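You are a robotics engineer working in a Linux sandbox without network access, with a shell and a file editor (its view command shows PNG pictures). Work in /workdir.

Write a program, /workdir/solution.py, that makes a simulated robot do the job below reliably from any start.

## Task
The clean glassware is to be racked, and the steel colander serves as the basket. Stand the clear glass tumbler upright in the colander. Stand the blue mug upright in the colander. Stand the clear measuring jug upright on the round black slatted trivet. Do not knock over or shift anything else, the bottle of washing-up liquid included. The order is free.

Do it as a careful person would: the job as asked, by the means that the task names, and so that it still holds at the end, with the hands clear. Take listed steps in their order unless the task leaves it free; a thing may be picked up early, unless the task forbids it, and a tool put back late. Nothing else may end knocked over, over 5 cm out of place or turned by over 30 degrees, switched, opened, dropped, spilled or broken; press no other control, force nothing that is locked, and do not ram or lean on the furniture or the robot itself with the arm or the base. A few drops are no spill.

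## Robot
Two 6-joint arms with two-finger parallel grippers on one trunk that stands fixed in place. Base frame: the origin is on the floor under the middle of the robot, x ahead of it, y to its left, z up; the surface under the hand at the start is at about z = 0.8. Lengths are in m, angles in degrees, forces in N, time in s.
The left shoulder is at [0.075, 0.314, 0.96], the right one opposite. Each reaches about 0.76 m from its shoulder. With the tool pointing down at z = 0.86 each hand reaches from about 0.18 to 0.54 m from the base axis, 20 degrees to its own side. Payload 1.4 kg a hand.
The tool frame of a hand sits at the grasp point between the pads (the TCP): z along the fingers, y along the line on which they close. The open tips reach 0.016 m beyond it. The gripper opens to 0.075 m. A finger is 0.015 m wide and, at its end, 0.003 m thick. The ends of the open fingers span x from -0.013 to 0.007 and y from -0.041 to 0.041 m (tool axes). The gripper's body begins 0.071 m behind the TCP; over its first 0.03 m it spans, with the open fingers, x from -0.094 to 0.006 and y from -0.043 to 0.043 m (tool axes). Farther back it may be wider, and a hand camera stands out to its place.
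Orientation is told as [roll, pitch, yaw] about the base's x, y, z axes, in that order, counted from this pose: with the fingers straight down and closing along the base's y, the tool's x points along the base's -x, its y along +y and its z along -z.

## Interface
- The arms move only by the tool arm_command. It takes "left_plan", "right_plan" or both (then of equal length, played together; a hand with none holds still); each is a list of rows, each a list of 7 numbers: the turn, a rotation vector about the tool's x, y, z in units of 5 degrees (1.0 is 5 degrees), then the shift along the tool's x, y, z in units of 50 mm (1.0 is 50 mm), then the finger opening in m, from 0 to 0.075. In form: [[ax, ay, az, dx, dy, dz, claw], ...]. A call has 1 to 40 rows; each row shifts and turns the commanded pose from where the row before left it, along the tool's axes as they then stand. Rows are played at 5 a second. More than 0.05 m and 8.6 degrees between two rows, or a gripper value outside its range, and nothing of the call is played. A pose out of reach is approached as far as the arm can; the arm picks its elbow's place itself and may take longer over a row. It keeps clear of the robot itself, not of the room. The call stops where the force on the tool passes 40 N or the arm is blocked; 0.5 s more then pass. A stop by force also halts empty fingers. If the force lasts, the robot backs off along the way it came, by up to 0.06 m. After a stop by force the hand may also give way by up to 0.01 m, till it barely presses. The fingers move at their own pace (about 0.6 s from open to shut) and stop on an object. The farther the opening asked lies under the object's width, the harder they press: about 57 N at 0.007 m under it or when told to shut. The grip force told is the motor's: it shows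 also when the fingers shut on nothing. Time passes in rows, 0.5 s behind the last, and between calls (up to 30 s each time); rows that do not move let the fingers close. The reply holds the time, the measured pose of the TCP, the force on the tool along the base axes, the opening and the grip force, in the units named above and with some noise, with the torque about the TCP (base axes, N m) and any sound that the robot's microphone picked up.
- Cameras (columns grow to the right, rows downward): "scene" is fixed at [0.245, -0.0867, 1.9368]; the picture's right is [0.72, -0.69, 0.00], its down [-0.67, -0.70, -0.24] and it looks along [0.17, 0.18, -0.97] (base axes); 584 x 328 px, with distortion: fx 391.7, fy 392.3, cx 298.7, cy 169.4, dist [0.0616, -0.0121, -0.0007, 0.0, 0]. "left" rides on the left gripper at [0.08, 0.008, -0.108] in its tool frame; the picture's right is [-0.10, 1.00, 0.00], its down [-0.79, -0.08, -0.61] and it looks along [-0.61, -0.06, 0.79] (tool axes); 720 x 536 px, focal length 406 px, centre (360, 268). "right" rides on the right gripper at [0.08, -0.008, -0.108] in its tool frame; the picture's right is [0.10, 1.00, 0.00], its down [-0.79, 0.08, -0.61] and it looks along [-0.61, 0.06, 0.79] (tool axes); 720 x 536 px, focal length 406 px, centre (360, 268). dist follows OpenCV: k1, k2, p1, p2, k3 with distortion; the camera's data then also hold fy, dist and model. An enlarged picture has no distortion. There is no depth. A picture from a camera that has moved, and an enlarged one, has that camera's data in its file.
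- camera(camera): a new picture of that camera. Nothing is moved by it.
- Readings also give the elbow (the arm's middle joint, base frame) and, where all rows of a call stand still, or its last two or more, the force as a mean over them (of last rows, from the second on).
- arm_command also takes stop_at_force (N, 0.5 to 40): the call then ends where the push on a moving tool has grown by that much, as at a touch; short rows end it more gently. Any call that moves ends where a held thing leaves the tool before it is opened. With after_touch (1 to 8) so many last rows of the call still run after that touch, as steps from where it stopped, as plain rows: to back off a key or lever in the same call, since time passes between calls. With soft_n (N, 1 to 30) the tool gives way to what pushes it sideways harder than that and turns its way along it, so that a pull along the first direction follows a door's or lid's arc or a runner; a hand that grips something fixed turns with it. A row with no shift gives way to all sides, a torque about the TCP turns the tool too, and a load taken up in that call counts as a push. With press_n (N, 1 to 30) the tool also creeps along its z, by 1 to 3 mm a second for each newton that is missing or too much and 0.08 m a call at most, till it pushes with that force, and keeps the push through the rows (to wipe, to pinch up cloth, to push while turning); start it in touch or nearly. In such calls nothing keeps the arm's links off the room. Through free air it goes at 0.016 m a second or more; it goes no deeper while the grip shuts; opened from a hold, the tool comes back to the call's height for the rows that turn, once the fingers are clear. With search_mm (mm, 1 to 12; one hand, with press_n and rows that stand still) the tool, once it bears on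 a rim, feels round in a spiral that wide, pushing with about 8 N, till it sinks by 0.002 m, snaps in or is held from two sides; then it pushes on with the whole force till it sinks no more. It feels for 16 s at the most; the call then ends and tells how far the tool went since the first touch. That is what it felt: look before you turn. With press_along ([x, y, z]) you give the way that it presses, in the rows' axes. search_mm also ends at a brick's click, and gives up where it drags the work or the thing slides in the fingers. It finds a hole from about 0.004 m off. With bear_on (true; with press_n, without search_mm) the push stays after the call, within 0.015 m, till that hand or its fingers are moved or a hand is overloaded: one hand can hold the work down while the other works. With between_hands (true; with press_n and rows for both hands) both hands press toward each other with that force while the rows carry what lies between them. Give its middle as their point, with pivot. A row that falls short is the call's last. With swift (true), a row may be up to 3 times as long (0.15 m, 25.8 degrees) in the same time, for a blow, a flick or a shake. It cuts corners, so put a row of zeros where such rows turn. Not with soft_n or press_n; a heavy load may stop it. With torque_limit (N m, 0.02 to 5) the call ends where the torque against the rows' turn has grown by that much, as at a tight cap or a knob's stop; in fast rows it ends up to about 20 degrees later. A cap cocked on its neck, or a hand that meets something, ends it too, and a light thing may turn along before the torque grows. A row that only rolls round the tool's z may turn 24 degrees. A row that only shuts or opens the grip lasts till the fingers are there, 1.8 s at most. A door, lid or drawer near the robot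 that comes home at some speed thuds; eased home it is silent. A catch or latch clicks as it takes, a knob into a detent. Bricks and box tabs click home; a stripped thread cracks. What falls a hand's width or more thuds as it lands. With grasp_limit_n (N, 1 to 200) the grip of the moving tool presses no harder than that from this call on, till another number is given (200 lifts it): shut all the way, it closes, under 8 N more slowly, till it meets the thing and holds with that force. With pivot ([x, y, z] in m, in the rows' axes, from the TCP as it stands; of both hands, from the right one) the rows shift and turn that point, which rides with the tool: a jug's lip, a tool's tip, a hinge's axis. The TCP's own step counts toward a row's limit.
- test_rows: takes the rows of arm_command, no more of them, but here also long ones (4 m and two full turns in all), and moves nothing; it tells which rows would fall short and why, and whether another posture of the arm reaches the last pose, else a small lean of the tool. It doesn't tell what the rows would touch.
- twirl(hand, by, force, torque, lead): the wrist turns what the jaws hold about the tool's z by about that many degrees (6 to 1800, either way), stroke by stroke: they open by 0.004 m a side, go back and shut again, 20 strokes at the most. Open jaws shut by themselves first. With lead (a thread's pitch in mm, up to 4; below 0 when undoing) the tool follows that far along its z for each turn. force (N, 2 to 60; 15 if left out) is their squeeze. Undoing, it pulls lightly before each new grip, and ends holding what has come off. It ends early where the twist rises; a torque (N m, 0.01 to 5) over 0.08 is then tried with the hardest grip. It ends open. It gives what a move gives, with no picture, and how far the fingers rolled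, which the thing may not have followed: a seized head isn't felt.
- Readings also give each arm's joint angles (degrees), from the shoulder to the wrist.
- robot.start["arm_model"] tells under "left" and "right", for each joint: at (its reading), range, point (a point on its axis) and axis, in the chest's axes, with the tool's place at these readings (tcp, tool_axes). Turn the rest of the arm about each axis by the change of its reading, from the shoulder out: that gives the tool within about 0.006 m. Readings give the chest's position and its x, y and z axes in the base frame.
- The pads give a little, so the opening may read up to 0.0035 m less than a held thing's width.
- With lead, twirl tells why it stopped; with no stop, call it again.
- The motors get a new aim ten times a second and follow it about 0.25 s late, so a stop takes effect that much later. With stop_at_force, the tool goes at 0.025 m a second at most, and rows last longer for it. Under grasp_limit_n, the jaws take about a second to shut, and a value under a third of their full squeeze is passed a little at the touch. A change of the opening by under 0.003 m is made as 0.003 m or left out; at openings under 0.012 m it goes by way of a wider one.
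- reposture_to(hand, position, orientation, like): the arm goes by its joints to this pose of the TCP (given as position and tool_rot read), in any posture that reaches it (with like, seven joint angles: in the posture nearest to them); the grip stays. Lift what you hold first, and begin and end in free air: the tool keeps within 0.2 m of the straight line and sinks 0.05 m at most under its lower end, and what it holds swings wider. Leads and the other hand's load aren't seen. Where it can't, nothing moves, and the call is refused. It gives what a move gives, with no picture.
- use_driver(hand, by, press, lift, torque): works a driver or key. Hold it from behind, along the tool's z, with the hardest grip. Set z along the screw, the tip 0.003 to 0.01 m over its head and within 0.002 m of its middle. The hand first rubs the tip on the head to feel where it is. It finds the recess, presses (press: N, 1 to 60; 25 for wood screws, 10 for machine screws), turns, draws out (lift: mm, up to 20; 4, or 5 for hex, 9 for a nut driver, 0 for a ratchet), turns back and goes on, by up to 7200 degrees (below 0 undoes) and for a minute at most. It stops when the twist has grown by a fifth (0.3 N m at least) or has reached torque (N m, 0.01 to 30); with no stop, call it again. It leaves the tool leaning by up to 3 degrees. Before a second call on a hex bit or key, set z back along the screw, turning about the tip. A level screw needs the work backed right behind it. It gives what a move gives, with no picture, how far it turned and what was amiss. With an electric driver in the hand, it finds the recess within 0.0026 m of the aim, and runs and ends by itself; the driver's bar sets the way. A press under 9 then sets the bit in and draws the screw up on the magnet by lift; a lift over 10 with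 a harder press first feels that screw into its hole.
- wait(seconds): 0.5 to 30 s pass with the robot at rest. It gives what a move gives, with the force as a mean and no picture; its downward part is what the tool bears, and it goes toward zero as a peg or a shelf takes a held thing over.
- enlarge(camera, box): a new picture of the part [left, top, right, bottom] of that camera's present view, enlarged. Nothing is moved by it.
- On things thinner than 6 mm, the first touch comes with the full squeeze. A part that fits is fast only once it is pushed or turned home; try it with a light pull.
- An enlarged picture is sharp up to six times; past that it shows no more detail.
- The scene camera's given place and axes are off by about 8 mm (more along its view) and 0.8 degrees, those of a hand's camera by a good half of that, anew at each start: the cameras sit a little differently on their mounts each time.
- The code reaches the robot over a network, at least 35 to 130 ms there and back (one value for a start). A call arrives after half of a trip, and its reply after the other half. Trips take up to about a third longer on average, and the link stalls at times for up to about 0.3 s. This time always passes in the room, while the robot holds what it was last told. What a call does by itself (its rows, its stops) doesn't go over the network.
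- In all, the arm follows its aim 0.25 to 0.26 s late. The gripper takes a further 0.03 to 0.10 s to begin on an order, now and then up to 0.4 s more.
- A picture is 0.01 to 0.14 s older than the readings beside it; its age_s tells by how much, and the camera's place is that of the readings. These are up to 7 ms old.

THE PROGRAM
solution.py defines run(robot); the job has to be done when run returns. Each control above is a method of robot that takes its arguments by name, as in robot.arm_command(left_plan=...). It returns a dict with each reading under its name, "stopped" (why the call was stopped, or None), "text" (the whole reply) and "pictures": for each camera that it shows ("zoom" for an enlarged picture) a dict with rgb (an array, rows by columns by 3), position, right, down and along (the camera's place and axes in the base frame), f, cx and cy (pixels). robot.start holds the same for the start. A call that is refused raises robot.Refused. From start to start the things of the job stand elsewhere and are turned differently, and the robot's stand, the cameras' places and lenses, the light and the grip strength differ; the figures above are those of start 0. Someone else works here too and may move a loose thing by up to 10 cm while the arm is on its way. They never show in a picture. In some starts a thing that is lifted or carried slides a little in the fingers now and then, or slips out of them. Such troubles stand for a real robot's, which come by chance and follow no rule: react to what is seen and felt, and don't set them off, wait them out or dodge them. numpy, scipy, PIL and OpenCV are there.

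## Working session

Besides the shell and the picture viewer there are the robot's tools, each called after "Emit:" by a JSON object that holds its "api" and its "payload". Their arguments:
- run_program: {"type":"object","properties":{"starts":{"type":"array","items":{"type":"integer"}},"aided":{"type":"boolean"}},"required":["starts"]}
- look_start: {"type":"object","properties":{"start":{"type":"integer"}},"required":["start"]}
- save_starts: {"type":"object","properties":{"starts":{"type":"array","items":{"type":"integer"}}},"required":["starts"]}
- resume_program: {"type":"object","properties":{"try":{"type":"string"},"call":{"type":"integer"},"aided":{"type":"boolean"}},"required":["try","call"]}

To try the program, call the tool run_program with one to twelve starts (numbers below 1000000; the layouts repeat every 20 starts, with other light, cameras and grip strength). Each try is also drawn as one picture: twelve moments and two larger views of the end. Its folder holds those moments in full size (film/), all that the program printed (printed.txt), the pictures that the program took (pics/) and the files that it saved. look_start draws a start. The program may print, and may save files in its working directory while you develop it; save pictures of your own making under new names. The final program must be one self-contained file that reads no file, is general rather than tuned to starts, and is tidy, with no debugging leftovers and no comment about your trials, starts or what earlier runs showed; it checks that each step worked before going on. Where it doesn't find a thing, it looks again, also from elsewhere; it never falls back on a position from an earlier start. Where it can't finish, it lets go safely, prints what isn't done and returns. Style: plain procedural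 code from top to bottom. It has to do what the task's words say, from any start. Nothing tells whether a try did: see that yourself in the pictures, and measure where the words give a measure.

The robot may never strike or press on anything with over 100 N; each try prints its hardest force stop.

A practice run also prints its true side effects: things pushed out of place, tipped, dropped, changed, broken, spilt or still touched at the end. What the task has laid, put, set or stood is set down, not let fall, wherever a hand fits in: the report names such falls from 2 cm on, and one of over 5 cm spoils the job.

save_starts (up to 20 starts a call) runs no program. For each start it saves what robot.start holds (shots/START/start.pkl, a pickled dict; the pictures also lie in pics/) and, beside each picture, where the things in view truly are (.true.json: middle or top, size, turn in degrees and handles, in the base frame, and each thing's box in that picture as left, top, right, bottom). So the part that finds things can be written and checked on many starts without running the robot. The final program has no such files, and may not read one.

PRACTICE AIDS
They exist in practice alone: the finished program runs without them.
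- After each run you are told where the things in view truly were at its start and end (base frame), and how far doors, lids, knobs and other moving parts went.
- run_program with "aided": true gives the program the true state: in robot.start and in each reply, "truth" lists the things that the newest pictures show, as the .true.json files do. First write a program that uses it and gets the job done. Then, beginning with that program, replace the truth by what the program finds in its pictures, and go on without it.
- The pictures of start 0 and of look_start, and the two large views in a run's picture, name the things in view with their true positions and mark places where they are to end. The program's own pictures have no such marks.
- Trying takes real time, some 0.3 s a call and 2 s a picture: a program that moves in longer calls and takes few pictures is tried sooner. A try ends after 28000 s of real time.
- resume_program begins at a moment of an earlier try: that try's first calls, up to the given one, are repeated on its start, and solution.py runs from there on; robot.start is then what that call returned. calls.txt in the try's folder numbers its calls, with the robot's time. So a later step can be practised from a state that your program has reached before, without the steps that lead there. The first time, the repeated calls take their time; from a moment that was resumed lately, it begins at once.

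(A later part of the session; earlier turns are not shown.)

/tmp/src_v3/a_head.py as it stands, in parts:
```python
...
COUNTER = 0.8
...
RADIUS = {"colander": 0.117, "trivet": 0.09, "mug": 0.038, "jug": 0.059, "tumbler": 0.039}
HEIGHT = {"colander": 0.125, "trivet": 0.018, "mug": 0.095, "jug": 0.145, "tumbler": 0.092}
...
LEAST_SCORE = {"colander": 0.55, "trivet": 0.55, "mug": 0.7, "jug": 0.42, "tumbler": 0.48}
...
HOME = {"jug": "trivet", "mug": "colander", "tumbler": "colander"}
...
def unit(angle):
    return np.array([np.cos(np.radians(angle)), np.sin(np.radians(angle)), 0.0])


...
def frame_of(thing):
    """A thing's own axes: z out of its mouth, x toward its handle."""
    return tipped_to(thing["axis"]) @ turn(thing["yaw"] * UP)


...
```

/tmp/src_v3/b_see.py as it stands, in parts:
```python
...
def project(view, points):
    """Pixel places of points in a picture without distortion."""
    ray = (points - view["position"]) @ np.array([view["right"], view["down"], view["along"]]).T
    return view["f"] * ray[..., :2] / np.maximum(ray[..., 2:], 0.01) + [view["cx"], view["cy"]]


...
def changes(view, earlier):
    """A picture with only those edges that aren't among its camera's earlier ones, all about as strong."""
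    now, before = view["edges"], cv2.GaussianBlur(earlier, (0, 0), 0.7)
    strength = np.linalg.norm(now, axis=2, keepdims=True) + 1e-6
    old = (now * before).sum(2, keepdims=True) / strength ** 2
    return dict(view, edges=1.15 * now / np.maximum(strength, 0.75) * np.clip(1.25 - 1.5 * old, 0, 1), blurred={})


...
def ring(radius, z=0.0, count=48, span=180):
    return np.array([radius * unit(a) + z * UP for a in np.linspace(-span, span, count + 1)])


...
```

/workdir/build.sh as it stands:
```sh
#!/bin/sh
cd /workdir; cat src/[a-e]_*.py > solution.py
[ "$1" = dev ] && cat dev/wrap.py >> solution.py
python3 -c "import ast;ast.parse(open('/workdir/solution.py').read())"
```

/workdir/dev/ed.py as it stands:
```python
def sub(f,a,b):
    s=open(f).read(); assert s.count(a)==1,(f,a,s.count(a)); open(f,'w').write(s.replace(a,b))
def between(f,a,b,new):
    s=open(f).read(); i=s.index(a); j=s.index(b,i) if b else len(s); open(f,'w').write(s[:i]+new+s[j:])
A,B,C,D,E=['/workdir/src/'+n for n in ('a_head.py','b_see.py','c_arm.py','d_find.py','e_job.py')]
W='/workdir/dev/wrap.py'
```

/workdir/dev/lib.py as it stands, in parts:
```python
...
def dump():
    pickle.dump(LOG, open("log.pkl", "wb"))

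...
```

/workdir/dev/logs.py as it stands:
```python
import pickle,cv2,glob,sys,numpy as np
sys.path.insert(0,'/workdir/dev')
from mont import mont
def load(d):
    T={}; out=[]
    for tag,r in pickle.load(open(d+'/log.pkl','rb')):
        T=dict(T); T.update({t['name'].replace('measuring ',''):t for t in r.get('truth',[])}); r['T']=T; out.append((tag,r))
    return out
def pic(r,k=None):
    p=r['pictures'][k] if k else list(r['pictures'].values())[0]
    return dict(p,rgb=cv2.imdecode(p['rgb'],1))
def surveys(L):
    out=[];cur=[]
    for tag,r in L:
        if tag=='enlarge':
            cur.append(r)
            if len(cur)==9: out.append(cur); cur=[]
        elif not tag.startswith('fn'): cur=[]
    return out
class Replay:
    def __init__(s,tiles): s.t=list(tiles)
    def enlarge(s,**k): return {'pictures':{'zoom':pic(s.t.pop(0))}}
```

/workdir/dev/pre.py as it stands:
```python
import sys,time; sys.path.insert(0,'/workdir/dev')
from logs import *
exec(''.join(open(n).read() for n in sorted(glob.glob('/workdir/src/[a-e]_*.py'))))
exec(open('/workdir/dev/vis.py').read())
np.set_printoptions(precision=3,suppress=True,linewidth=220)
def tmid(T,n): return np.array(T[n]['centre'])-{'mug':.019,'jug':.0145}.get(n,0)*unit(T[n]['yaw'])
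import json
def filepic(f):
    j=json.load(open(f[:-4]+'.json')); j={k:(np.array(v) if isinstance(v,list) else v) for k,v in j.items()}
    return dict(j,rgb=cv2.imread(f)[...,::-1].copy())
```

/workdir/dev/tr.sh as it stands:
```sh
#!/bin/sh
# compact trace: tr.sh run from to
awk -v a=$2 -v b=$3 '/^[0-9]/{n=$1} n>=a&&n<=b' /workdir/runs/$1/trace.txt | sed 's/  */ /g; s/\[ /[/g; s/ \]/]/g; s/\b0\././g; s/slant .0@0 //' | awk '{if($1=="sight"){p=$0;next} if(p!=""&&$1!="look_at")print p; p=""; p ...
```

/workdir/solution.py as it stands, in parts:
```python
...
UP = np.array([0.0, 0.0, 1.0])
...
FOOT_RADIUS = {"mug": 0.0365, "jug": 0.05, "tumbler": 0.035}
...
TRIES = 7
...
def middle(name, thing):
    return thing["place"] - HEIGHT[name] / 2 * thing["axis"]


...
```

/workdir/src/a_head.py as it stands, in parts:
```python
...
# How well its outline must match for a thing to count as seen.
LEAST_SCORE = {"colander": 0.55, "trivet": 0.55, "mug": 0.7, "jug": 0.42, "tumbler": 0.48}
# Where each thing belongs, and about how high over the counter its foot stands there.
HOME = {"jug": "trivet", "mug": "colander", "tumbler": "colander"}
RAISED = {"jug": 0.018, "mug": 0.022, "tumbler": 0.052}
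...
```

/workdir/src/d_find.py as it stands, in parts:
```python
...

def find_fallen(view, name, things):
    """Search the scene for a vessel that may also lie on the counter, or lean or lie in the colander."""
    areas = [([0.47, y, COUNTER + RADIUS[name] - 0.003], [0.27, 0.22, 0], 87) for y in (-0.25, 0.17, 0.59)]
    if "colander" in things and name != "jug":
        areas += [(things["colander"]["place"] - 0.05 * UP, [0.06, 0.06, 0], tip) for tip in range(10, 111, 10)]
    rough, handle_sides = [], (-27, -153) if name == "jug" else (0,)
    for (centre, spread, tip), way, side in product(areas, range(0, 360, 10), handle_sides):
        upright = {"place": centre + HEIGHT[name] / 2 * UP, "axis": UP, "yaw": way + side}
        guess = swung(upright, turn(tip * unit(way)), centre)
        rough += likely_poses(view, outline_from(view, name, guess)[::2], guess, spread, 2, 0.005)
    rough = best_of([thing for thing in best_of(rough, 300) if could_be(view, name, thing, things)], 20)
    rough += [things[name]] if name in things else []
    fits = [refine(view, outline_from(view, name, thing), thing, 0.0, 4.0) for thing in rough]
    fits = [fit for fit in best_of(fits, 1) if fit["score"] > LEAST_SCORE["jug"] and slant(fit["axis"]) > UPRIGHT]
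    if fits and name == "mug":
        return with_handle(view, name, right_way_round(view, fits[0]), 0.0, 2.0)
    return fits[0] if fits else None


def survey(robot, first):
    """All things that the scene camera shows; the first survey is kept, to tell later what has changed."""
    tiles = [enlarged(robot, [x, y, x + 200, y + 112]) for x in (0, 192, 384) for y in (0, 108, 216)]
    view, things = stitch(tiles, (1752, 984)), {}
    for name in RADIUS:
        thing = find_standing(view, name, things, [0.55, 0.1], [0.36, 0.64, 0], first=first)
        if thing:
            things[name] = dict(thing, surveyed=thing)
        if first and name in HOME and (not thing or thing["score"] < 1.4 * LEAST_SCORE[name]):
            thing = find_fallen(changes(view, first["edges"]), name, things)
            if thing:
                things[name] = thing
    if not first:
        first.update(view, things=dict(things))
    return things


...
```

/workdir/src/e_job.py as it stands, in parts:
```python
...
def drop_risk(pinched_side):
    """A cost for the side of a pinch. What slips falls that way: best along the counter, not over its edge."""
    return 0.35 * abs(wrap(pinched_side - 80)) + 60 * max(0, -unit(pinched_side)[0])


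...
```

```bash
cd /workdir; ls runs/*/log.pkl | sed 's/runs\///; s/\/log.pkl//' | tr '\n' ' '; echo; for d in runs/015_*; do echo $d; grep "survey" $d/trace.txt | sed 's/.*| mug/mug/; s/  */ /g; s/\b0\././g' | awk '{k=$0; gsub(/[0-9]\]|[0-9] /," ",k); if(k!=p)print; p=k}' | cut -c1-150 | head -14; done
```

```text
002_start0 003_start0 004_start0 005_start0 006_start0 007_start15 008_start23 008_start28 008_start30 009_start21 009_start22 009_start24 009_start25 009_start26 009_start27 009_start29 009_start31 009_start32 009_start33 009_start36 009_start38 010_start0 010_start11 010_start15 010_start18 010_start2 010_start7 011_start0 011_start1 011_start12 011_start15 011_start18 011_start19 011_start2 011_start3 011_start4 011_start5 011_start7 011_start9 012_start41 012_start43 012_start44 012_start45 012_start46 012_start48 012_start49 012_start50 012_start52 012_start53 012_start54 012_start56 013_start15 014_start64 014_start73 014_start74 015_start0 015_start12 015_start3 015_start6 016_start62 016_start65 016_start67 016_start71 016_start78 016_start79 016_start81 016_start89 016_start93 016_start95 016_start96 017_start0 018_start103 018_start104 018_start106 018_start108 018_start110 018_start114 018_start117 018_start62 019_start108 020_start108 021_start108 022_start108 023_start108 024_start108 024_start76 024_start78 024_start81 024_start93 
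runs/015_start0
mug [.373 .353 .895] 1.55 y-3 | jug [ .43 -.273 .945] 1.01 y59 | tum [.554 .336 .892] .85
18 t37 survey l29 [.56 .392 .858] e [ 1 4 -4] [-25 -7 21] F [9 4 2] w .0093 tum[.555 .347 .902]t43 
mug [.372 .353 .895] 1.53 y-3 | jug [ .431 -.272 .945] 1.02 y59 | tum [.605 .422 .838] .67 TIP88@51
38 t79 survey l22 [.308 .378 .857] e [-11 -1 -11] [-37 2 88] F [0 0 0] w .0078 mug[.353 .35 .9 ]t55 
mug [.296 .412 .837] .95 TIP91@134 y69 | jug [ .43 -.273 .945] 1.03 y59 | tum [.605 .422 .838] .67 TIP88@51
mug [.296 .412 .837] .95 TIP91@134 y69 | jug [ .431 -.273 .945] 1.01 y59 | tum [.605 .422 .838] .66 TIP88@51
73 t180 survey r34 [ .422 -.283 .954] e [ 1 2 -3] [-56 -14 1] F [ 0 -1 0] w .0049 jug[ .431 -.278 .964]t55 
mug [.297 .412 .837] .95 TIP91@134 y72 | jug [ .477 -.128 .86 ] .78 TIP86@74 y-57 | tum [.605 .422 .838] .66 TIP88@51
mug [.296 .412 .837] .94 TIP91@134 y72 | jug [ .475 -.129 .86 ] .78 TIP88@72 y-27 | tum [.605 .422 .838] .67 TIP88@51
mug [.296 .412 .837] .95 TIP91@134 y72 | jug [ .467 -.264 .945] .95 y-17 | tum [.605 .422 .838] .67 TIP88@51
mug [.297 .412 .837] .95 TIP91@134 y72 | jug [ .436 -.258 .945] 1.01 y-122 | tum [.605 .422 .838] .66 TIP88@51
mug [.296 .412 .837] .95 TIP91@134 y69 | jug [ .741 -.071 .963] .82 y-159 | tum [.605 .422 .838] .67 TIP88@52
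mug [.306 .466 .837] .93 TIP90@120 y57 | jug [ .74 -.071 .963] .81 y-159 | tum [.605 .422 .838] .66 TIP88@51
mug [.306 .466 .837] .93 TIP90@120 y57 | jug [ .741 -.071 .963] .75 y-159 | tum [.605 .422 .838] .67 TIP88@51
runs/015_start12
mug [.341 .32 .895] 1.57 y-27 | jug [ .457 -.31 .945] 1.14 y89 | tum [.495 .27 .892] .76
mug [.341 .32 .895] 1.57 y-27 | jug [ .456 -.311 .945] 1.13 y89 | tum [.531 .299 .892] .73
mug [.341 .32 .895] 1.58 y-27 | jug [ .457 -.31 .945] 1.16 y89 | tum [.578 .32 .892] .71
55 t84 survey l26 [.579 .326 .907] e [-2 0 -3] [-58 -1 69] F [-1 0 2] w .006 tum[.581 .319 .899]t57 
mug [.341 .32 .895] 1.57 y-27 | jug [ .456 -.311 .945] 1.14 y89 | tum [.588 .31 .892] .66
mug [.342 .32 .895] 1.58 y-27 | jug [ .456 -.311 .945] 1.15 y89 | tum [.588 .309 .892] .68
mug [.341 .32 .895] 1.57 y-27 | jug [ .456 -.311 .945] 1.15 y89 | tum [.588 .31 .892] .66
mug [.342 .32 .895] 1.57 y-27 | jug [ .457 -.31 .945] 1.14 y89 | tum [.588 .309 .892] .66
109 t202 survey r28 [ .516 -.345 .931] e [0 1 0] [-26 16 37] F [-10 -3 -2] w .0065 jug[ .459 -.341 .965]t59 
mug [.342 .32 .895] 1.57 y-27 | jug [ .519 -.292 .86 ] .70 TIP87@19 y79 | tum [.587 .309 .892] .67
mug [.342 .32 .895] 1.57 y-27 | jug [ .519 -.292 .86 ] .70 TIP87@19 y79 | tum [.588 .31 .892] .67
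mug [.342 .32 .895] 1.57 y-27 | jug [ .519 -.292 .86 ] .69 TIP87@19 y79 | tum [.588 .31 .892] .66
mug [.342 .32 .895] 1.57 y-27 | jug [ .519 -.292 .86 ] .69 TIP87@19 y79 | tum [.587 .309 .892] .67
mug [.342 .32 .895] 1.57 y-27 | jug [ .519 -.292 .86 ] .70 TIP87@19 y79 | tum [.588 .31 .892] .66
runs/015_start3
mug [.383 .297 .895] 1.34 y-156 | jug [ .426 -.289 .945] 1.02 y-79 | tum [.522 .263 .892] .80
19 t34 survey l23 [.55 .286 .887] e [ 0 3 -6] [-26 26 58] F [ 0 0 -2] w .0063 tum[.52 .289 .909]t55 
mug [.383 .297 .895] 1.32 y-156 | jug [ .426 -.289 .945] 1.03 y-79 | tum [.531 .382 .838] .59 TIP88@84
39 t76 survey l20 [.389 .362 .868] e [2 6 0] [-10 17 48] F [0 0 0] w .0066 mug[.414 .33 .916]t45 
mug [.402 .375 .837] .62 TIP114@94 y159 | jug [ .426 -.289 .945] 1.03 y-79 | tum [.531 .382 .838] .60 TIP88@84
mug [.422 .261 .837] .63 TIP90@-114 y138 | jug [ .426 -.289 .945] 1.02 y-79 | tum [.531 .382 .838] .60 TIP88@84
mug [.4 .378 .837] .63 TIP105@93 y153 | jug [ .426 -.289 .945] 1.02 y-79 | tum [.531 .383 .838] .60 TIP88@84
mug [.415 .264 .837] .63 TIP90@-113 y138 | jug [ .426 -.289 .945] 1.03 y-79 | tum [.531 .382 .838] .60 TIP88@84
mug [.401 .306 .895] .63 TIP21@-78 y33 | jug [ .431 -.295 .945] .86 y-155 | tum [.531 .382 .838] .61 TIP88@84
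mug [.401 .378 .837] .62 TIP106@93 y153 | jug [ .762 -.085 .963] .86 y-148 | tum [.531 .382 .838] .60 TIP88@84
mug [.401 .305 .895] .66 TIP22@-85 y111 | jug [ .762 -.085 .963] .88 y-147 | tum [.531 .382 .838] .60 TIP88@84
mug [.401 .377 .837] .63 TIP107@93 y153 | jug [ .762 -.085 .963] .88 y-147 | tum [.531 .382 .838] .60 TIP88@84
mug [.401 .306 .895] .63 TIP19@-83 y33 | jug [ .762 -.085 .963] .87 y-147 | tum [.531 .382 .838] .60 TIP88@84
mug [.401 .378 .837] .64 TIP106@93 y153 | jug [ .762 -.085 .963] .88 y-147 | tum [.531 .382 .838] .60 TIP88@84
runs/015_start6
mug [.39 .278 .895] 1.51 y-24 | jug [ .515 -.282 .945] 1.10 y112 | tum [.605 .26 .892] 1.02
18 t35 survey l26 [.562 .285 .843] e [ -5 3 -11] [-45 13 63] F [ 0 0 -1] w .0065 tum[.596 .267 .902]t59 
mug [.39 .278 .895] 1.52 y-24 | jug [ .515 -.282 .945] 1.09 y112 | tum [.553 .347 .838] .68 TIP87@118
38 t78 survey l20 [.366 .327 .852] e [-7 5 -8] [-34 4 58] F [ 1 0 -2] w .0078 mug[.393 .291 .903]t52 
mug [.36 .377 .837] 1.03 TIP90@116 y51 | jug [ .514 -.282 .945] 1.10 y112 | tum [.553 .347 .838] .68 TIP87@118
mug [.359 .377 .837] 1.03 TIP90@116 y51 | jug [ .515 -.282 .945] 1.09 y112 | tum [.553 .347 .838] .68 TIP87@118
mug [.359 .377 .837] 1.03 TIP90@116 y51 | jug [ .508 -.275 .945] 1.07 y-169 | tum [.553 .347 .838] .68 TIP87@118
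mug [.359 .377 .837] 1.03 TIP89@116 y51 | jug [ .755 -.126 .963] .89 y-167 | tum [.553 .347 .838] .68 TIP87@118
mug [.363 .287 .895] 1.39 y-54 | jug [ .755 -.126 .963] .89 y-167 | tum [.363 .3 .838] .68 TIP29@-76
mug [.479 .018 .917] 1.39 y-135 | jug [ .755 -.126 .963] .90 y-167 | tum [.553 .347 .838] .68 TIP87@118
mug [.479 .018 .917] 1.39 y-138 | jug [ .755 -.127 .963] .90 y-167 | tum [.602 .267 .892] 1.01
mug [.482 .007 .917] 1.44 y-141 | jug [ .755 -.127 .963] .89 y-167 | tum [.474 .084 .944] .96
```

```bash
cd /workdir; python3 - <<'E'
exec(open('dev/ed.py').read())
between(D,'def find_fallen(','    if "colander" in things and name','''def find_fallen(view, name, things, first):
    """Search what has changed in the scene for a vessel that lies on the counter, or leans or lies in the colander."""
    view = changes(view, first["edges"])
    for other in things.keys() & HOME.keys() - {name}:
        body = np.vstack([ring(RADIUS[other] + 0.004, z) for z in (0, -HEIGHT[other])]) @ frame_of(things[other]).T
        cv2.fillConvexPoly(view["edges"], cv2.convexHull(project(view, things[other]["place"] + body).astype(np.int32)), 0)
    began = first["things"].get(name, {"place": np.zeros(3)})["place"]
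    areas = [([0.47, began[1], COUNTER + RADIUS[name] - 0.003], [0.29, 0.35, 0], 87)]
''')
between(D,'        if first and name in HOME','    if not first:','''        usual = first.get("things", {}).get(name, {"score": 1.0})["score"]
        if first and name in HOME and (not thing or thing["score"] < 0.75 * usual):
            fallen = find_fallen(view, name, things, first)
            if fallen and (not thing or fallen["score"] > 0.55):
                things[name] = fallen
''')
sub(D,'fit["score"] > LEAST_SCORE["jug"] and slant','fit["score"] > LEAST_CHANGE_SCORE and slant')
sub(A,'''"tumbler": 0.48}
''','''"tumbler": 0.48}
LEAST_CHANGE_SCORE = 0.42
''')
sub(E,'+ 60 * max(0, -unit(pinched_side)[0])','+ 90 * max(0, -unit(pinched_side)[0])')
E
cat > /tmp/t.py <<'E'
exec(open('/workdir/dev/pre.py').read())
out=[]
for d,ks in (('015_start0',(0,1,2,4,5)),('015_start3',(0,1,2,6)),('015_start6',(0,1,2,8,9)),('015_start12',(0,8)),('010_start15',(0,3,4)),('018_start62',(0,1,2,3))):
    S=list(surveys(load('/workdir/runs/'+d))); out+=[(d,S[k]) for k in ks if k<len(S)]
pickle.dump(out,open('/tmp/lying.pkl','wb'))
E
python3 /tmp/t.py; time python3 dev/sv.py /tmp/lying.pkl | cut -c1-250
```

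```text
1 015_start0 12s ['tumbler ok tilt 88@51 vs 87 s0.67']
2 015_start0 16s ['mug yaw 69 vs 45.0 home False', 'tumbler ok tilt 88@51 vs 87 s0.67']
3 015_start0 26s ['mug yaw 72 vs 45.0 home False', 'jug ok tilt 88@72 vs 86 s0.78', 'tumbler ok tilt 88@51 vs 87 s0.66']
4 015_start0 21s ['mug yaw 72 vs 45.0 home False', 'jug ok tilt 88@72 vs 86 s0.78', 'tumbler ok tilt 88@51 vs 87 s0.67']
6 015_start3 10s ['tumbler ok tilt 88@84 vs 87 s0.59']
7 015_start3 17s ['mug TILT 114 vs 49 s0.62', 'tumbler ok tilt 88@84 vs 87 s0.60']
8 015_start3 17s ['mug TILT 159 vs 49 s0.63', 'tumbler ok tilt 88@84 vs 87 s0.61']
10 015_start6 14s ['tumbler ok tilt 87@118 vs 87 s0.68']
11 015_start6 21s ['mug yaw 51 vs 26.0 home False', 'tumbler ok tilt 87@118 vs 87 s0.68']
12 015_start6 17s ['tumbler ok tilt 87@118 vs 87 s0.68']
13 015_start6 11s ['tumbler ok tilt 87@118 vs 87 s0.69']
15 015_start12 14s ['jug yaw 79 vs 106.0 home False']
17 010_start15 11s ['tumbler ok tilt 88@82 vs 87 s0.67']
18 010_start15 10s ['tumbler ok tilt 88@82 vs 87 s0.67']
colander [0.88 0.89 0.92 1.02 1.11]
trivet [0.86 0.96 1.   1.29 1.55]
mug [0.62 0.67 1.18 1.39 1.57]
jug [0.7  0.78 0.85 0.97 1.14]
tumbler [0.59 0.6  0.67 0.67 1.13]
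time [11.12296069 25.83879036]
real	2m4.263s
user	3m49.134s
sys	0m13.837s
```

```bash
cd /workdir; python3 - <<'E'
exec(open('dev/ed.py').read())
between(D,'    areas = [([0.47, began','        upright = {','''    # On the counter it lies on its side, or is propped on its handle: tilt, and the handle's side.
    rests = {"tumbler": [(87, 0)], "mug": [(89, -27), (48, -90)], "jug": [(86, -27), (86, -153), (45, -90)]}[name]
    areas = [([0.47, began[1], COUNTER + unit(tip) @ [HEIGHT[name] / 2, FOOT_RADIUS[name], 0]], [0.29, 0.35, 0], tip, side)
             for tip, side in rests]
    if "colander" in things and name != "jug":
        areas += [(things["colander"]["place"] - 0.05 * UP, [0.06, 0.06, 0], tip, 0) for tip in range(10, 111, 10)]
    rough = []
    for (centre, spread, tip, side), way in product(areas, range(0, 360, 10)):
''')
E
python3 dev/sv.py /tmp/lying.pkl 2 3 7 8 11 15| cut -c1-250 | head -6
cat > dev/x7.py <<'E'

# resumed try: take the first survey and the spots from the try's log
sys.path.insert(0, '/workdir/dev')
_survey = survey
def survey(robot, first):
    if not first:
        import logs
        _survey(logs.Replay(list(logs.surveys(logs.load('/workdir/runs/' + ORIGIN)))[0]), first)
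        loc = sys._getframe(1).f_locals
        loc['spots'].update({n: middle(n, first['things'][n]) for n in HOME})
        for n in SKIP: loc['tries'][n] = TRIES
        for n in DONE: loc['placed'][n] = True
    return _survey(robot, first)
E
./build.sh dev; cat dev/x7.py >> solution.py; echo "ORIGIN='018_start108'; SKIP=['jug']; DONE=['mug']" >> solution.py; tail -3 runs/019_start108/calls.txt runs/021_start108/calls.txt
```

```text
2 015_start0 21s ['mug yaw 72 vs 45.0 home False', 'tumbler ok tilt 88@51 vs 87 s0.67']
3 015_start0 30s ['mug yaw 72 vs 45.0 home False', 'jug ok tilt 88@72 vs 86 s0.78', 'tumbler ok tilt 88@51 vs 87 s0.67']
7 015_start3 21s ['mug ok tilt 50@70 vs 49 s0.89', 'tumbler ok tilt 88@84 vs 87 s0.60']
8 015_start3 20s ['mug ok tilt 51@71 vs 49 s0.89', 'tumbler ok tilt 88@84 vs 87 s0.61']
11 015_start6 22s ['mug yaw 51 vs 26.0 home False', 'tumbler ok tilt 87@118 vs 87 s0.68']
15 015_start12 14s ['jug yaw 79 vs 106.0 home False']
tail: option used in invalid context -- 3
```

```bash
cd /workdir; tail -n 2 runs/019_start108/calls.txt; tail -n 2 runs/021_start108/calls.txt
```

```text
167 235.3 s arm_command
168 236.1 s arm_command
168 233.3 s arm_command
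169 236.4 s arm_command
```

Emit:
{"api": "resume_program", "payload": {"try": "019_start108", "call": 167, "aided": true}}

```text
start 108: the program ran to its end; ended at 711 s after 192 calls; force stops 0; side effects: jug tipped; tumbler tipped; tumbler was dropped, not set down; jug was dropped, not set down; picture: runs/025_start108/film.png
truly, at the start (base frame, m): tumbler middle [0.562, 0.305, 0.846], turned -68.0 degrees; colander middle [0.5, 0.05, 0.862], turned -90.0 degrees; mug middle [0.409, 0.312, 0.847], turned 81.0 degrees; measuring jug middle [0.457, -0.27, 0.872], turned -44.0 degrees; trivet middle [0.72, -0.08, 0.809], turned -90.0 degrees; washing-up liquid middle [0.772, 0.073, 0.912], turned 163.0 degrees; cup of peas middle [0.63, -0.24, 0.838], turned -90.0 degrees; top counter unit drawer middle [0.56, 0.605, 0.684], slid to 0.0 (shut 0.0, open 0.475); right burner knob middle [0.639, 0.432, 0.851], turned to 0.0 degrees (shut 0.0, open 160.0); cup of sweetcorn middle [0.755, -0.285, 0.838], turned -90.0 degrees; second counter unit drawer middle [0.56, 0.605, 0.562], slid to 0.0 (shut 0.0, open 0.475); left burner knob middle [0.639, 0.8, 0.851], turned to 0.0 degrees (shut 0.0, open 160.0)
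truly, at the end (base frame, m): tumbler middle [0.343, 0.684, 0.838], turned -33.0 degrees; colander middle [0.502, 0.053, 0.862], turned -92.0 degrees; mug middle [0.533, 0.075, 0.869], turned 7.0 degrees; measuring jug middle [0.206, -0.59, 0.048], turned -14.0 degrees; trivet middle [0.72, -0.08, 0.809], turned -90.0 degrees; washing-up liquid middle [0.772, 0.073, 0.912], turned 163.0 degrees
truly, parts that move: top counter unit drawer slides from 0 (shut) to 475 (open) mm: 0 at the start, 0 to 0 on the way, 0 at the end; right burner knob turns from 0 (shut) to 160 (open) degrees: 0 at the start, 0 to 0 on the way, 0 at the end; second counter unit drawer slides from 0 (shut) to 475 (open) mm: 0 at the start, 0 to 0 on the way, 0 at the end; left burner knob turns from 0 (shut) to 160 (open) degrees: 0 at the start, 0 to 0 on the way, 0 at the end
Setback: the arm fell short
Setback: the tumbler has been moved
Setback: the tumbler isn't where it was seen before
Setback: the tumbler isn't where it was seen before
Setback: the tumbler isn't where it was seen before
Not done: the jug is not seen standing at the trivet.
Not done: the tumbler is not seen standing at the colander.
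END jug off 0.732 z -0.024 tilt 86; mug off 0.023 z 0.822 tilt 0; tumbler off 0.651 z 0.792 tilt 87; m-t 0.635
```

```bash
cd /workdir; dev/tr.sh 025_start108 0 400 200 | grep -v "set_down\|look_at colander\|look_at mug\| park " | sed 's/survey.*| tum/survey tum/; s/ mug\[.*//' | cut -c1-150
```

```text
 survey tum [.585 .328 .892] .86
 survey col [.524 .071 .925] 1.13 | tri [.739 -.061 .818] 1.26 | mug [.509 .051 .917] 1.41 y12
11 t269 view_from_above l10 [.345 .403 1.028] e [3 0 3] [-2 -22 20] F [2 2 2] w .075 
 sight tumbler [.633 .546 .826] err [290. -138. -58.] slant 17.5@32 yaw 9 s .44
13 t273 view_from_above l8 [.361 .256 1.028] e [4 -2 3] [10 -21 -12] F [4 -2 4] w .075 
15 t276 view_from_above l8 [.306 .123 1.026] e [4 0 1] [10 -17 -39] F [5 -4 3] w .075 
 sight tumbler [.477 .03 .913] err [134. -654. 29.] slant 2.0@-19 yaw -11 s .86
18 t288 view_from_above l20 [.437 .113 1.032] e [3 -3 7] [2 -22 -27] F [5 -2 2] w .075 
 look_at tumbler [.481 .031 .92] err [138. -653. 36.] slant 1.4@3 yaw -18 s .82 skew 1.9@-108
== work tumbler
20 t292 take l7 [.47 .077 1.025] e [3 1 11] [2 -21 -23] F [6 -4 4] w .0405 tum[.343 .684 .884]t87
 look_at tumbler [.487 .029 .919] err [144. -655. 35.] slant 1.9@-33 yaw -18 s .71 skew 1.9@-108
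22 t295 take l3 [.485 .069 .986] e [4 -1 19] [3 -21 -24] F [0 0 2] w .0405 tum[.343 .684 .884]t87
 look_at tumbler [.487 .03 .919] err [144. -654. 35.] slant 2.8@-25 yaw -12 s .71 skew 1.9@-108
24 t298 close_on l8 [.503 .063 .911] e [9 -3 21] [3 -21 -24] F [0 0 2] w .0405 tum[.343 .684 .884]t87
25 t299 close_on l4 [.495 .067 .897] e [10 -2 17] [2 -17 -23] F [0 0 1] w .0405 tum[.343 .684 .884]t87
26 t302 close_on l1 [.496 .068 .896] e [11 -1 16] [2 -17 -23] F [-2 0 0] w .007 tum[.343 .684 .884]t87
27 t305 rack_cup l12 [.493 .073 1.029] e [-3 5 -10] [3 -26 -24] F [-1 1 -5] w .0071 tum[.343 .684 .884]t87
 sight tumbler [.482 .04 1.048] err [139. -644. 164.] slant 6.4@153 yaw -8 s .51
 check_hold tumbler slid 4 swung 1 depth 18
29 t307 rack_cup l4 [.525 .133 1.04] e [-4 2 -8] [5 -28 -22] F [2 0 -3] w .0071 tum[.343 .684 .884]t87
 moved_by colander [-. -.002 .]
32 t309 rack_cup l4 [.524 .13 1.035] e [-3 4 5] [8 -28 -24] F [0 1 -1] w .0071 tum[.343 .684 .884]t87
 sight tumbler [.513 .096 1.052] err [170. -588. 168.] slant 8.5@-176 yaw -6 s .50
 check_hold tumbler slid -0 swung 0 depth 19
 sight mug [.493 .015 .898] err [-27. -78. -162.] slant 4.9@7 yaw 19 s .19
48 t325 let_go l4 [.527 .116 .898] e [-1 1 2] [4 -21 -24] F [-5 2 -4] w .0071 tum[.343 .684 .884]t87
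49 t327 let_go l1 [.524 .114 .896] e [-3 -1 0] [4 -20 -24] F [0 0 0] w .0321 tum[.343 .684 .884]t87
!! Setback: the arm fell short
 survey col [.525 .075 .925] 1.07 | tri [.739 -.061 .818] 1.26 | mug [.535 .098 .917] 1.50 y6
61 t366 view_from_above l10 [.343 .402 1.024] e [1 -1 -1] [2 -21 19] F [3 2 2] w .0745 tum[.343 .684 .884]t87
63 t369 view_from_above l8 [.358 .26 1.024] e [1 2 -1] [2 -20 -9] F [4 0 2] w .0745 tum[.343 .684 .884]t87
 sight tumbler [.431 .11 .873] err [88. -574. -11.] slant 11.8@-160 yaw -7 s .34
65 t372 view_from_above l8 [.304 .124 1.023] e [2 1 -2] [2 -18 -37] F [3 -2 2] w .0745 tum[.343 .684 .884]t87
 sight tumbler [.548 .043 .85] err [205. -641. -34.] slant 3.0@74 yaw -8 s .69
67 t377 view_from_above l13 [.512 .089 1.032] e [-1 0 7] [2 -28 -26] F [2 -1 4] w .0745 tum[.343 .684 .884]t87
 sight tumbler [.512 -.137 .917] err [169. -821. 33.] slant 2.2@8 yaw 2 s .30
69 t381 view_from_above l12 [.51 .338 1.021] e [2 -1 -4] [3 -23 4] F [7 1 4] w .0745 tum[.343 .684 .884]t87
72 t387 view_from_above r10 [.341 -.403 1.022] e [-1 -1 -3] [-1 -19 -20] F [3 -2 3] w .075 tum[.343 .684 .884]t87
 sight tumbler [.55 -.258 .916] err [207. -942. 32.] slant 2.4@163 yaw 0 s .78
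75 t396 view_from_above l21 [.435 .118 1.02] e [0 0 -5] [4 -21 -28] F [8 -4 5] w .0745 tum[.343 .684 .884]t87
== work tumbler
77 t401 take l18 [.489 -.225 .989] e [-1 0 10] [7 -60 -64] F [-2 3 1] w .0414 tum[.343 .684 .884]t87
 look_at tumbler [.581 -.27 .958] err [238. -954. 74.] yaw -12 s .64 skew 10.8@-12
79 t404 take l8 [.53 -.257 .996] e [-2 1 9] [13 -76 -73] F [0 -1 2] w .0414 tum[.343 .684 .884]t87
 look_at tumbler [.549 -.283 .933] err [206. -967. 49.] yaw -12 s .51 skew 8.0@-17
81 t407 take l11 [.502 -.27 .97] e [1 1 8] [4 -70 -64] F [2 -1 1] w .0414 tum[.343 .684 .884]t87
 look_at tumbler [.552 -.331 .922] err [209. -1015. 38.] yaw -9 s .57 skew 7.0@-15
!! Setback: the tumbler has been moved
 survey col [.525 .074 .925] 1.07 | tri [.739 -.061 .818] 1.26 | mug [.535 .097 .917] 1.50 y6
93 t448 view_from_above l10 [.344 .404 1.023] e [2 1 -2] [4 -14 19] F [3 2 3] w .0745 tum[.343 .684 .884]t87
 sight tumbler [.609 .563 .9] err [266. -121. 16.] slant 11.1@22 yaw -6 s .30
95 t452 view_from_above l8 [.357 .259 1.023] e [0 1 -2] [-2 -15 -7] F [3 -1 4] w .0745 tum[.343 .684 .884]t87
 sight tumbler [.482 .098 .854] err [139. -586. -30.] slant 6.4@-113 yaw -1 s .31
97 t455 view_from_above l8 [.304 .124 1.024] e [2 0 -1] [-3 -24 -35] F [3 -1 2] w .0745 tum[.343 .684 .884]t87
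 sight tumbler [.557 .033 .849] err [214. -651. -35.] slant 4.1@86 yaw -7 s .60
99 t460 view_from_above l13 [.514 .088 1.028] e [0 -1 3] [3 -27 -26] F [0 -1 2] w .0745 tum[.343 .684 .884]t87
 sight tumbler [.548 -.115 .897] err [205. -799. 13.] slant .8@37 yaw -12 s .26
101 t464 view_from_above l11 [.508 .34 1.031] e [0 1 6] [-2 -19 6] F [-1 0 0] w .0745 tum[.343 .684 .884]t87
104 t471 view_from_above r10 [.342 -.404 1.023] e [0 -1 -2] [-2 -14 -20] F [3 -2 3] w .075 tum[.343 .684 .884]t87
 sight tumbler [.545 -.26 .925] err [202. -944. 41.] slant 2.0@143 yaw -17 s .79
106 t474 view_from_above r8 [.359 -.26 1.023] e [2 -2 -2] [1 -14 8] F [5 0 3] w .075 tum[.343 .684 .884]t87
 sight tumbler [.553 -.25 .927] err [210. -934. 43.] slant 1.9@155 yaw -14 s .79
108 t477 view_from_above r8 [.304 -.124 1.023] e [1 -1 -2] [1 -14 35] F [3 2 2] w .075 tum[.343 .684 .884]t87
 sight tumbler [.504 .056 .922] err [161. -628. 38.] slant .6@-115 yaw 6 s .89
110 t482 view_from_above r14 [.513 -.088 1.026] e [0 0 1] [-2 -27 26] F [-2 -1 0] w .075 tum[.343 .684 .884]t87
112 t485 view_from_above r11 [.507 -.34 1.03] e [-1 -1 5] [-4 -20 -4] F [0 -1 1] w .075 tum[.343 .684 .884]t87
 sight tumbler [.583 -.257 .918] err [240. -941. 34.] slant 3.7@172 yaw -2 s .69
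115 t495 view_from_above l21 [.437 .119 1.019] e [2 2 -6] [-3 -19 -25] F [1 0 0] w .0745 tum[.343 .684 .884]t87
 survey col [.525 .075 .925] 1.08 | tri [.739 -.061 .818] 1.26 | mug [.535 .098 .917] 1.50 y6
127 t532 view_from_above l10 [.342 .404 1.024] e [0 2 -1] [1 -19 19] F [5 3 4] w .0745 tum[.343 .684 .884]t87
129 t535 view_from_above l8 [.358 .259 1.025] e [1 0 0] [0 -18 -8] F [4 0 2] w .0745 tum[.343 .684 .884]t87
 sight tumbler [.529 .085 .845] err [186. -599. -39.] slant 10.0@164 yaw -15 s .42
131 t538 view_from_above l8 [.304 .124 1.024] e [2 0 -1] [-8 -19 -33] F [2 -1 2] w .0745 tum[.343 .684 .884]t87
 sight tumbler [.522 .015 .893] err [179. -669. 9.] slant 2.2@59 yaw 7 s .59
134 t550 view_from_above l20 [.436 .116 1.021] e [1 -2 -4] [-1 -26 -25] F [6 -2 2] w .0745 tum[.343 .684 .884]t87
 sight tumbler [.506 -.013 .84] err [163. -697. -44.] slant 6.7@-165 yaw -15 s .38
!! Setback: the tumbler isn't where it was seen before
 survey col [.525 .075 .925] 1.08 | tri [.739 -.061 .818] 1.25 | mug [.535 .098 .917] 1.50 y3
146 t585 view_from_above l10 [.344 .402 1.022] e [2 -1 -3] [0 -19 20] F [3 1 3] w .0745 tum[.343 .684 .884]t87
148 t588 view_from_above l8 [.359 .259 1.024] e [2 1 -1] [0 -19 -8] F [5 0 1] w .0745 tum[.343 .684 .884]t87
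 sight tumbler [.522 .088 .856] err [179. -596. -28.] slant 10.9@169 yaw 11 s .41
150 t591 view_from_above l8 [.304 .125 1.022] e [2 1 -3] [-8 -18 -33] F [4 -1 3] w .0745 tum[.343 .684 .884]t87
 sight tumbler [.546 .005 .896] err [203. -679. 12.] slant .7@122 yaw -3 s .59
153 t603 view_from_above l20 [.437 .118 1.02] e [2 -1 -5] [-2 -22 -25] F [5 -2 2] w .0745 tum[.343 .684 .884]t87
 sight tumbler [.498 -.012 .857] err [155. -696. -27.] slant 10.3@158 yaw 8 s .39
!! Setback: the tumbler isn't where it was seen before
 survey col [.525 .074 .925] 1.07 | tri [.739 -.061 .818] 1.26 | mug [.535 .098 .917] 1.50 y3
165 t639 view_from_above l10 [.342 .402 1.023] e [0 0 -2] [1 -19 19] F [3 3 3] w .0745 tum[.343 .684 .884]t87
 sight tumbler [.56 .52 .884] err [217. -164. .] slant 3.4@-172 yaw 5 s .40
167 t643 view_from_above l8 [.357 .257 1.022] e [0 -1 -3] [10 -18 -11] F [4 0 2] w .0745 tum[.343 .684 .884]t87
 sight tumbler [.567 .299 .847] err [224. -385. -37.] slant 2.2@113 yaw 2 s .39
169 t646 view_from_above l8 [.303 .124 1.022] e [1 1 -3] [10 -23 -39] F [3 -2 2] w .0745 tum[.343 .684 .884]t87
 sight tumbler [.515 .023 .9] err [172. -661. 16.] slant 1.0@38 yaw -13 s .39
171 t650 view_from_above l13 [.512 .087 1.029] e [-1 -2 4] [2 -27 -26] F [-5 2 -2] w .0745 tum[.343 .684 .884]t87
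 sight tumbler [.514 -.135 .919] err [171. -819. 35.] slant .9@24 yaw 2 s .31
173 t654 view_from_above l12 [.508 .339 1.021] e [0 0 -4] [3 -22 4] F [6 0 2] w .0745 tum[.343 .684 .884]t87
 sight tumbler [.764 .377 .901] err [421. -307. 17.] slant 25.8@20 yaw 16 s .58
176 t664 view_from_above l20 [.436 .119 1.02] e [0 1 -5] [-9 -18 -23] F [5 -2 3] w .0745 tum[.343 .684 .884]t87
== work tumbler
178 t669 take l17 [.703 .347 .97] e [0 1 6] [3 -50 -6] F [-2 1 1] w .0414 tum[.343 .684 .884]t87
 sight tumbler [.786 .421 .929] err [443. -263. 45.] slant 12.5@13 yaw 24 s .47
!! Setback: the tumbler isn't where it was seen before
 survey col [.525 .075 .925] 1.07 | tri [.739 -.061 .818] 1.26 | mug [.535 .098 .917] 1.50 y3
190 t705 view_from_above l21 [.434 .118 1.02] e [0 0 -5] [0 -20 -26] F [0 1 -1] w .0745 tum[.343 .684 .884]t87
!! Not done: the jug is not seen standing at the trivet.
!! Not done: the tumbler is not seen standing at the colander.
!! END jug off .732 z -.024 tilt 86; mug off .023 z .822 tilt 0; tumbler off .651 z .792 tilt 87; m-t .635
```

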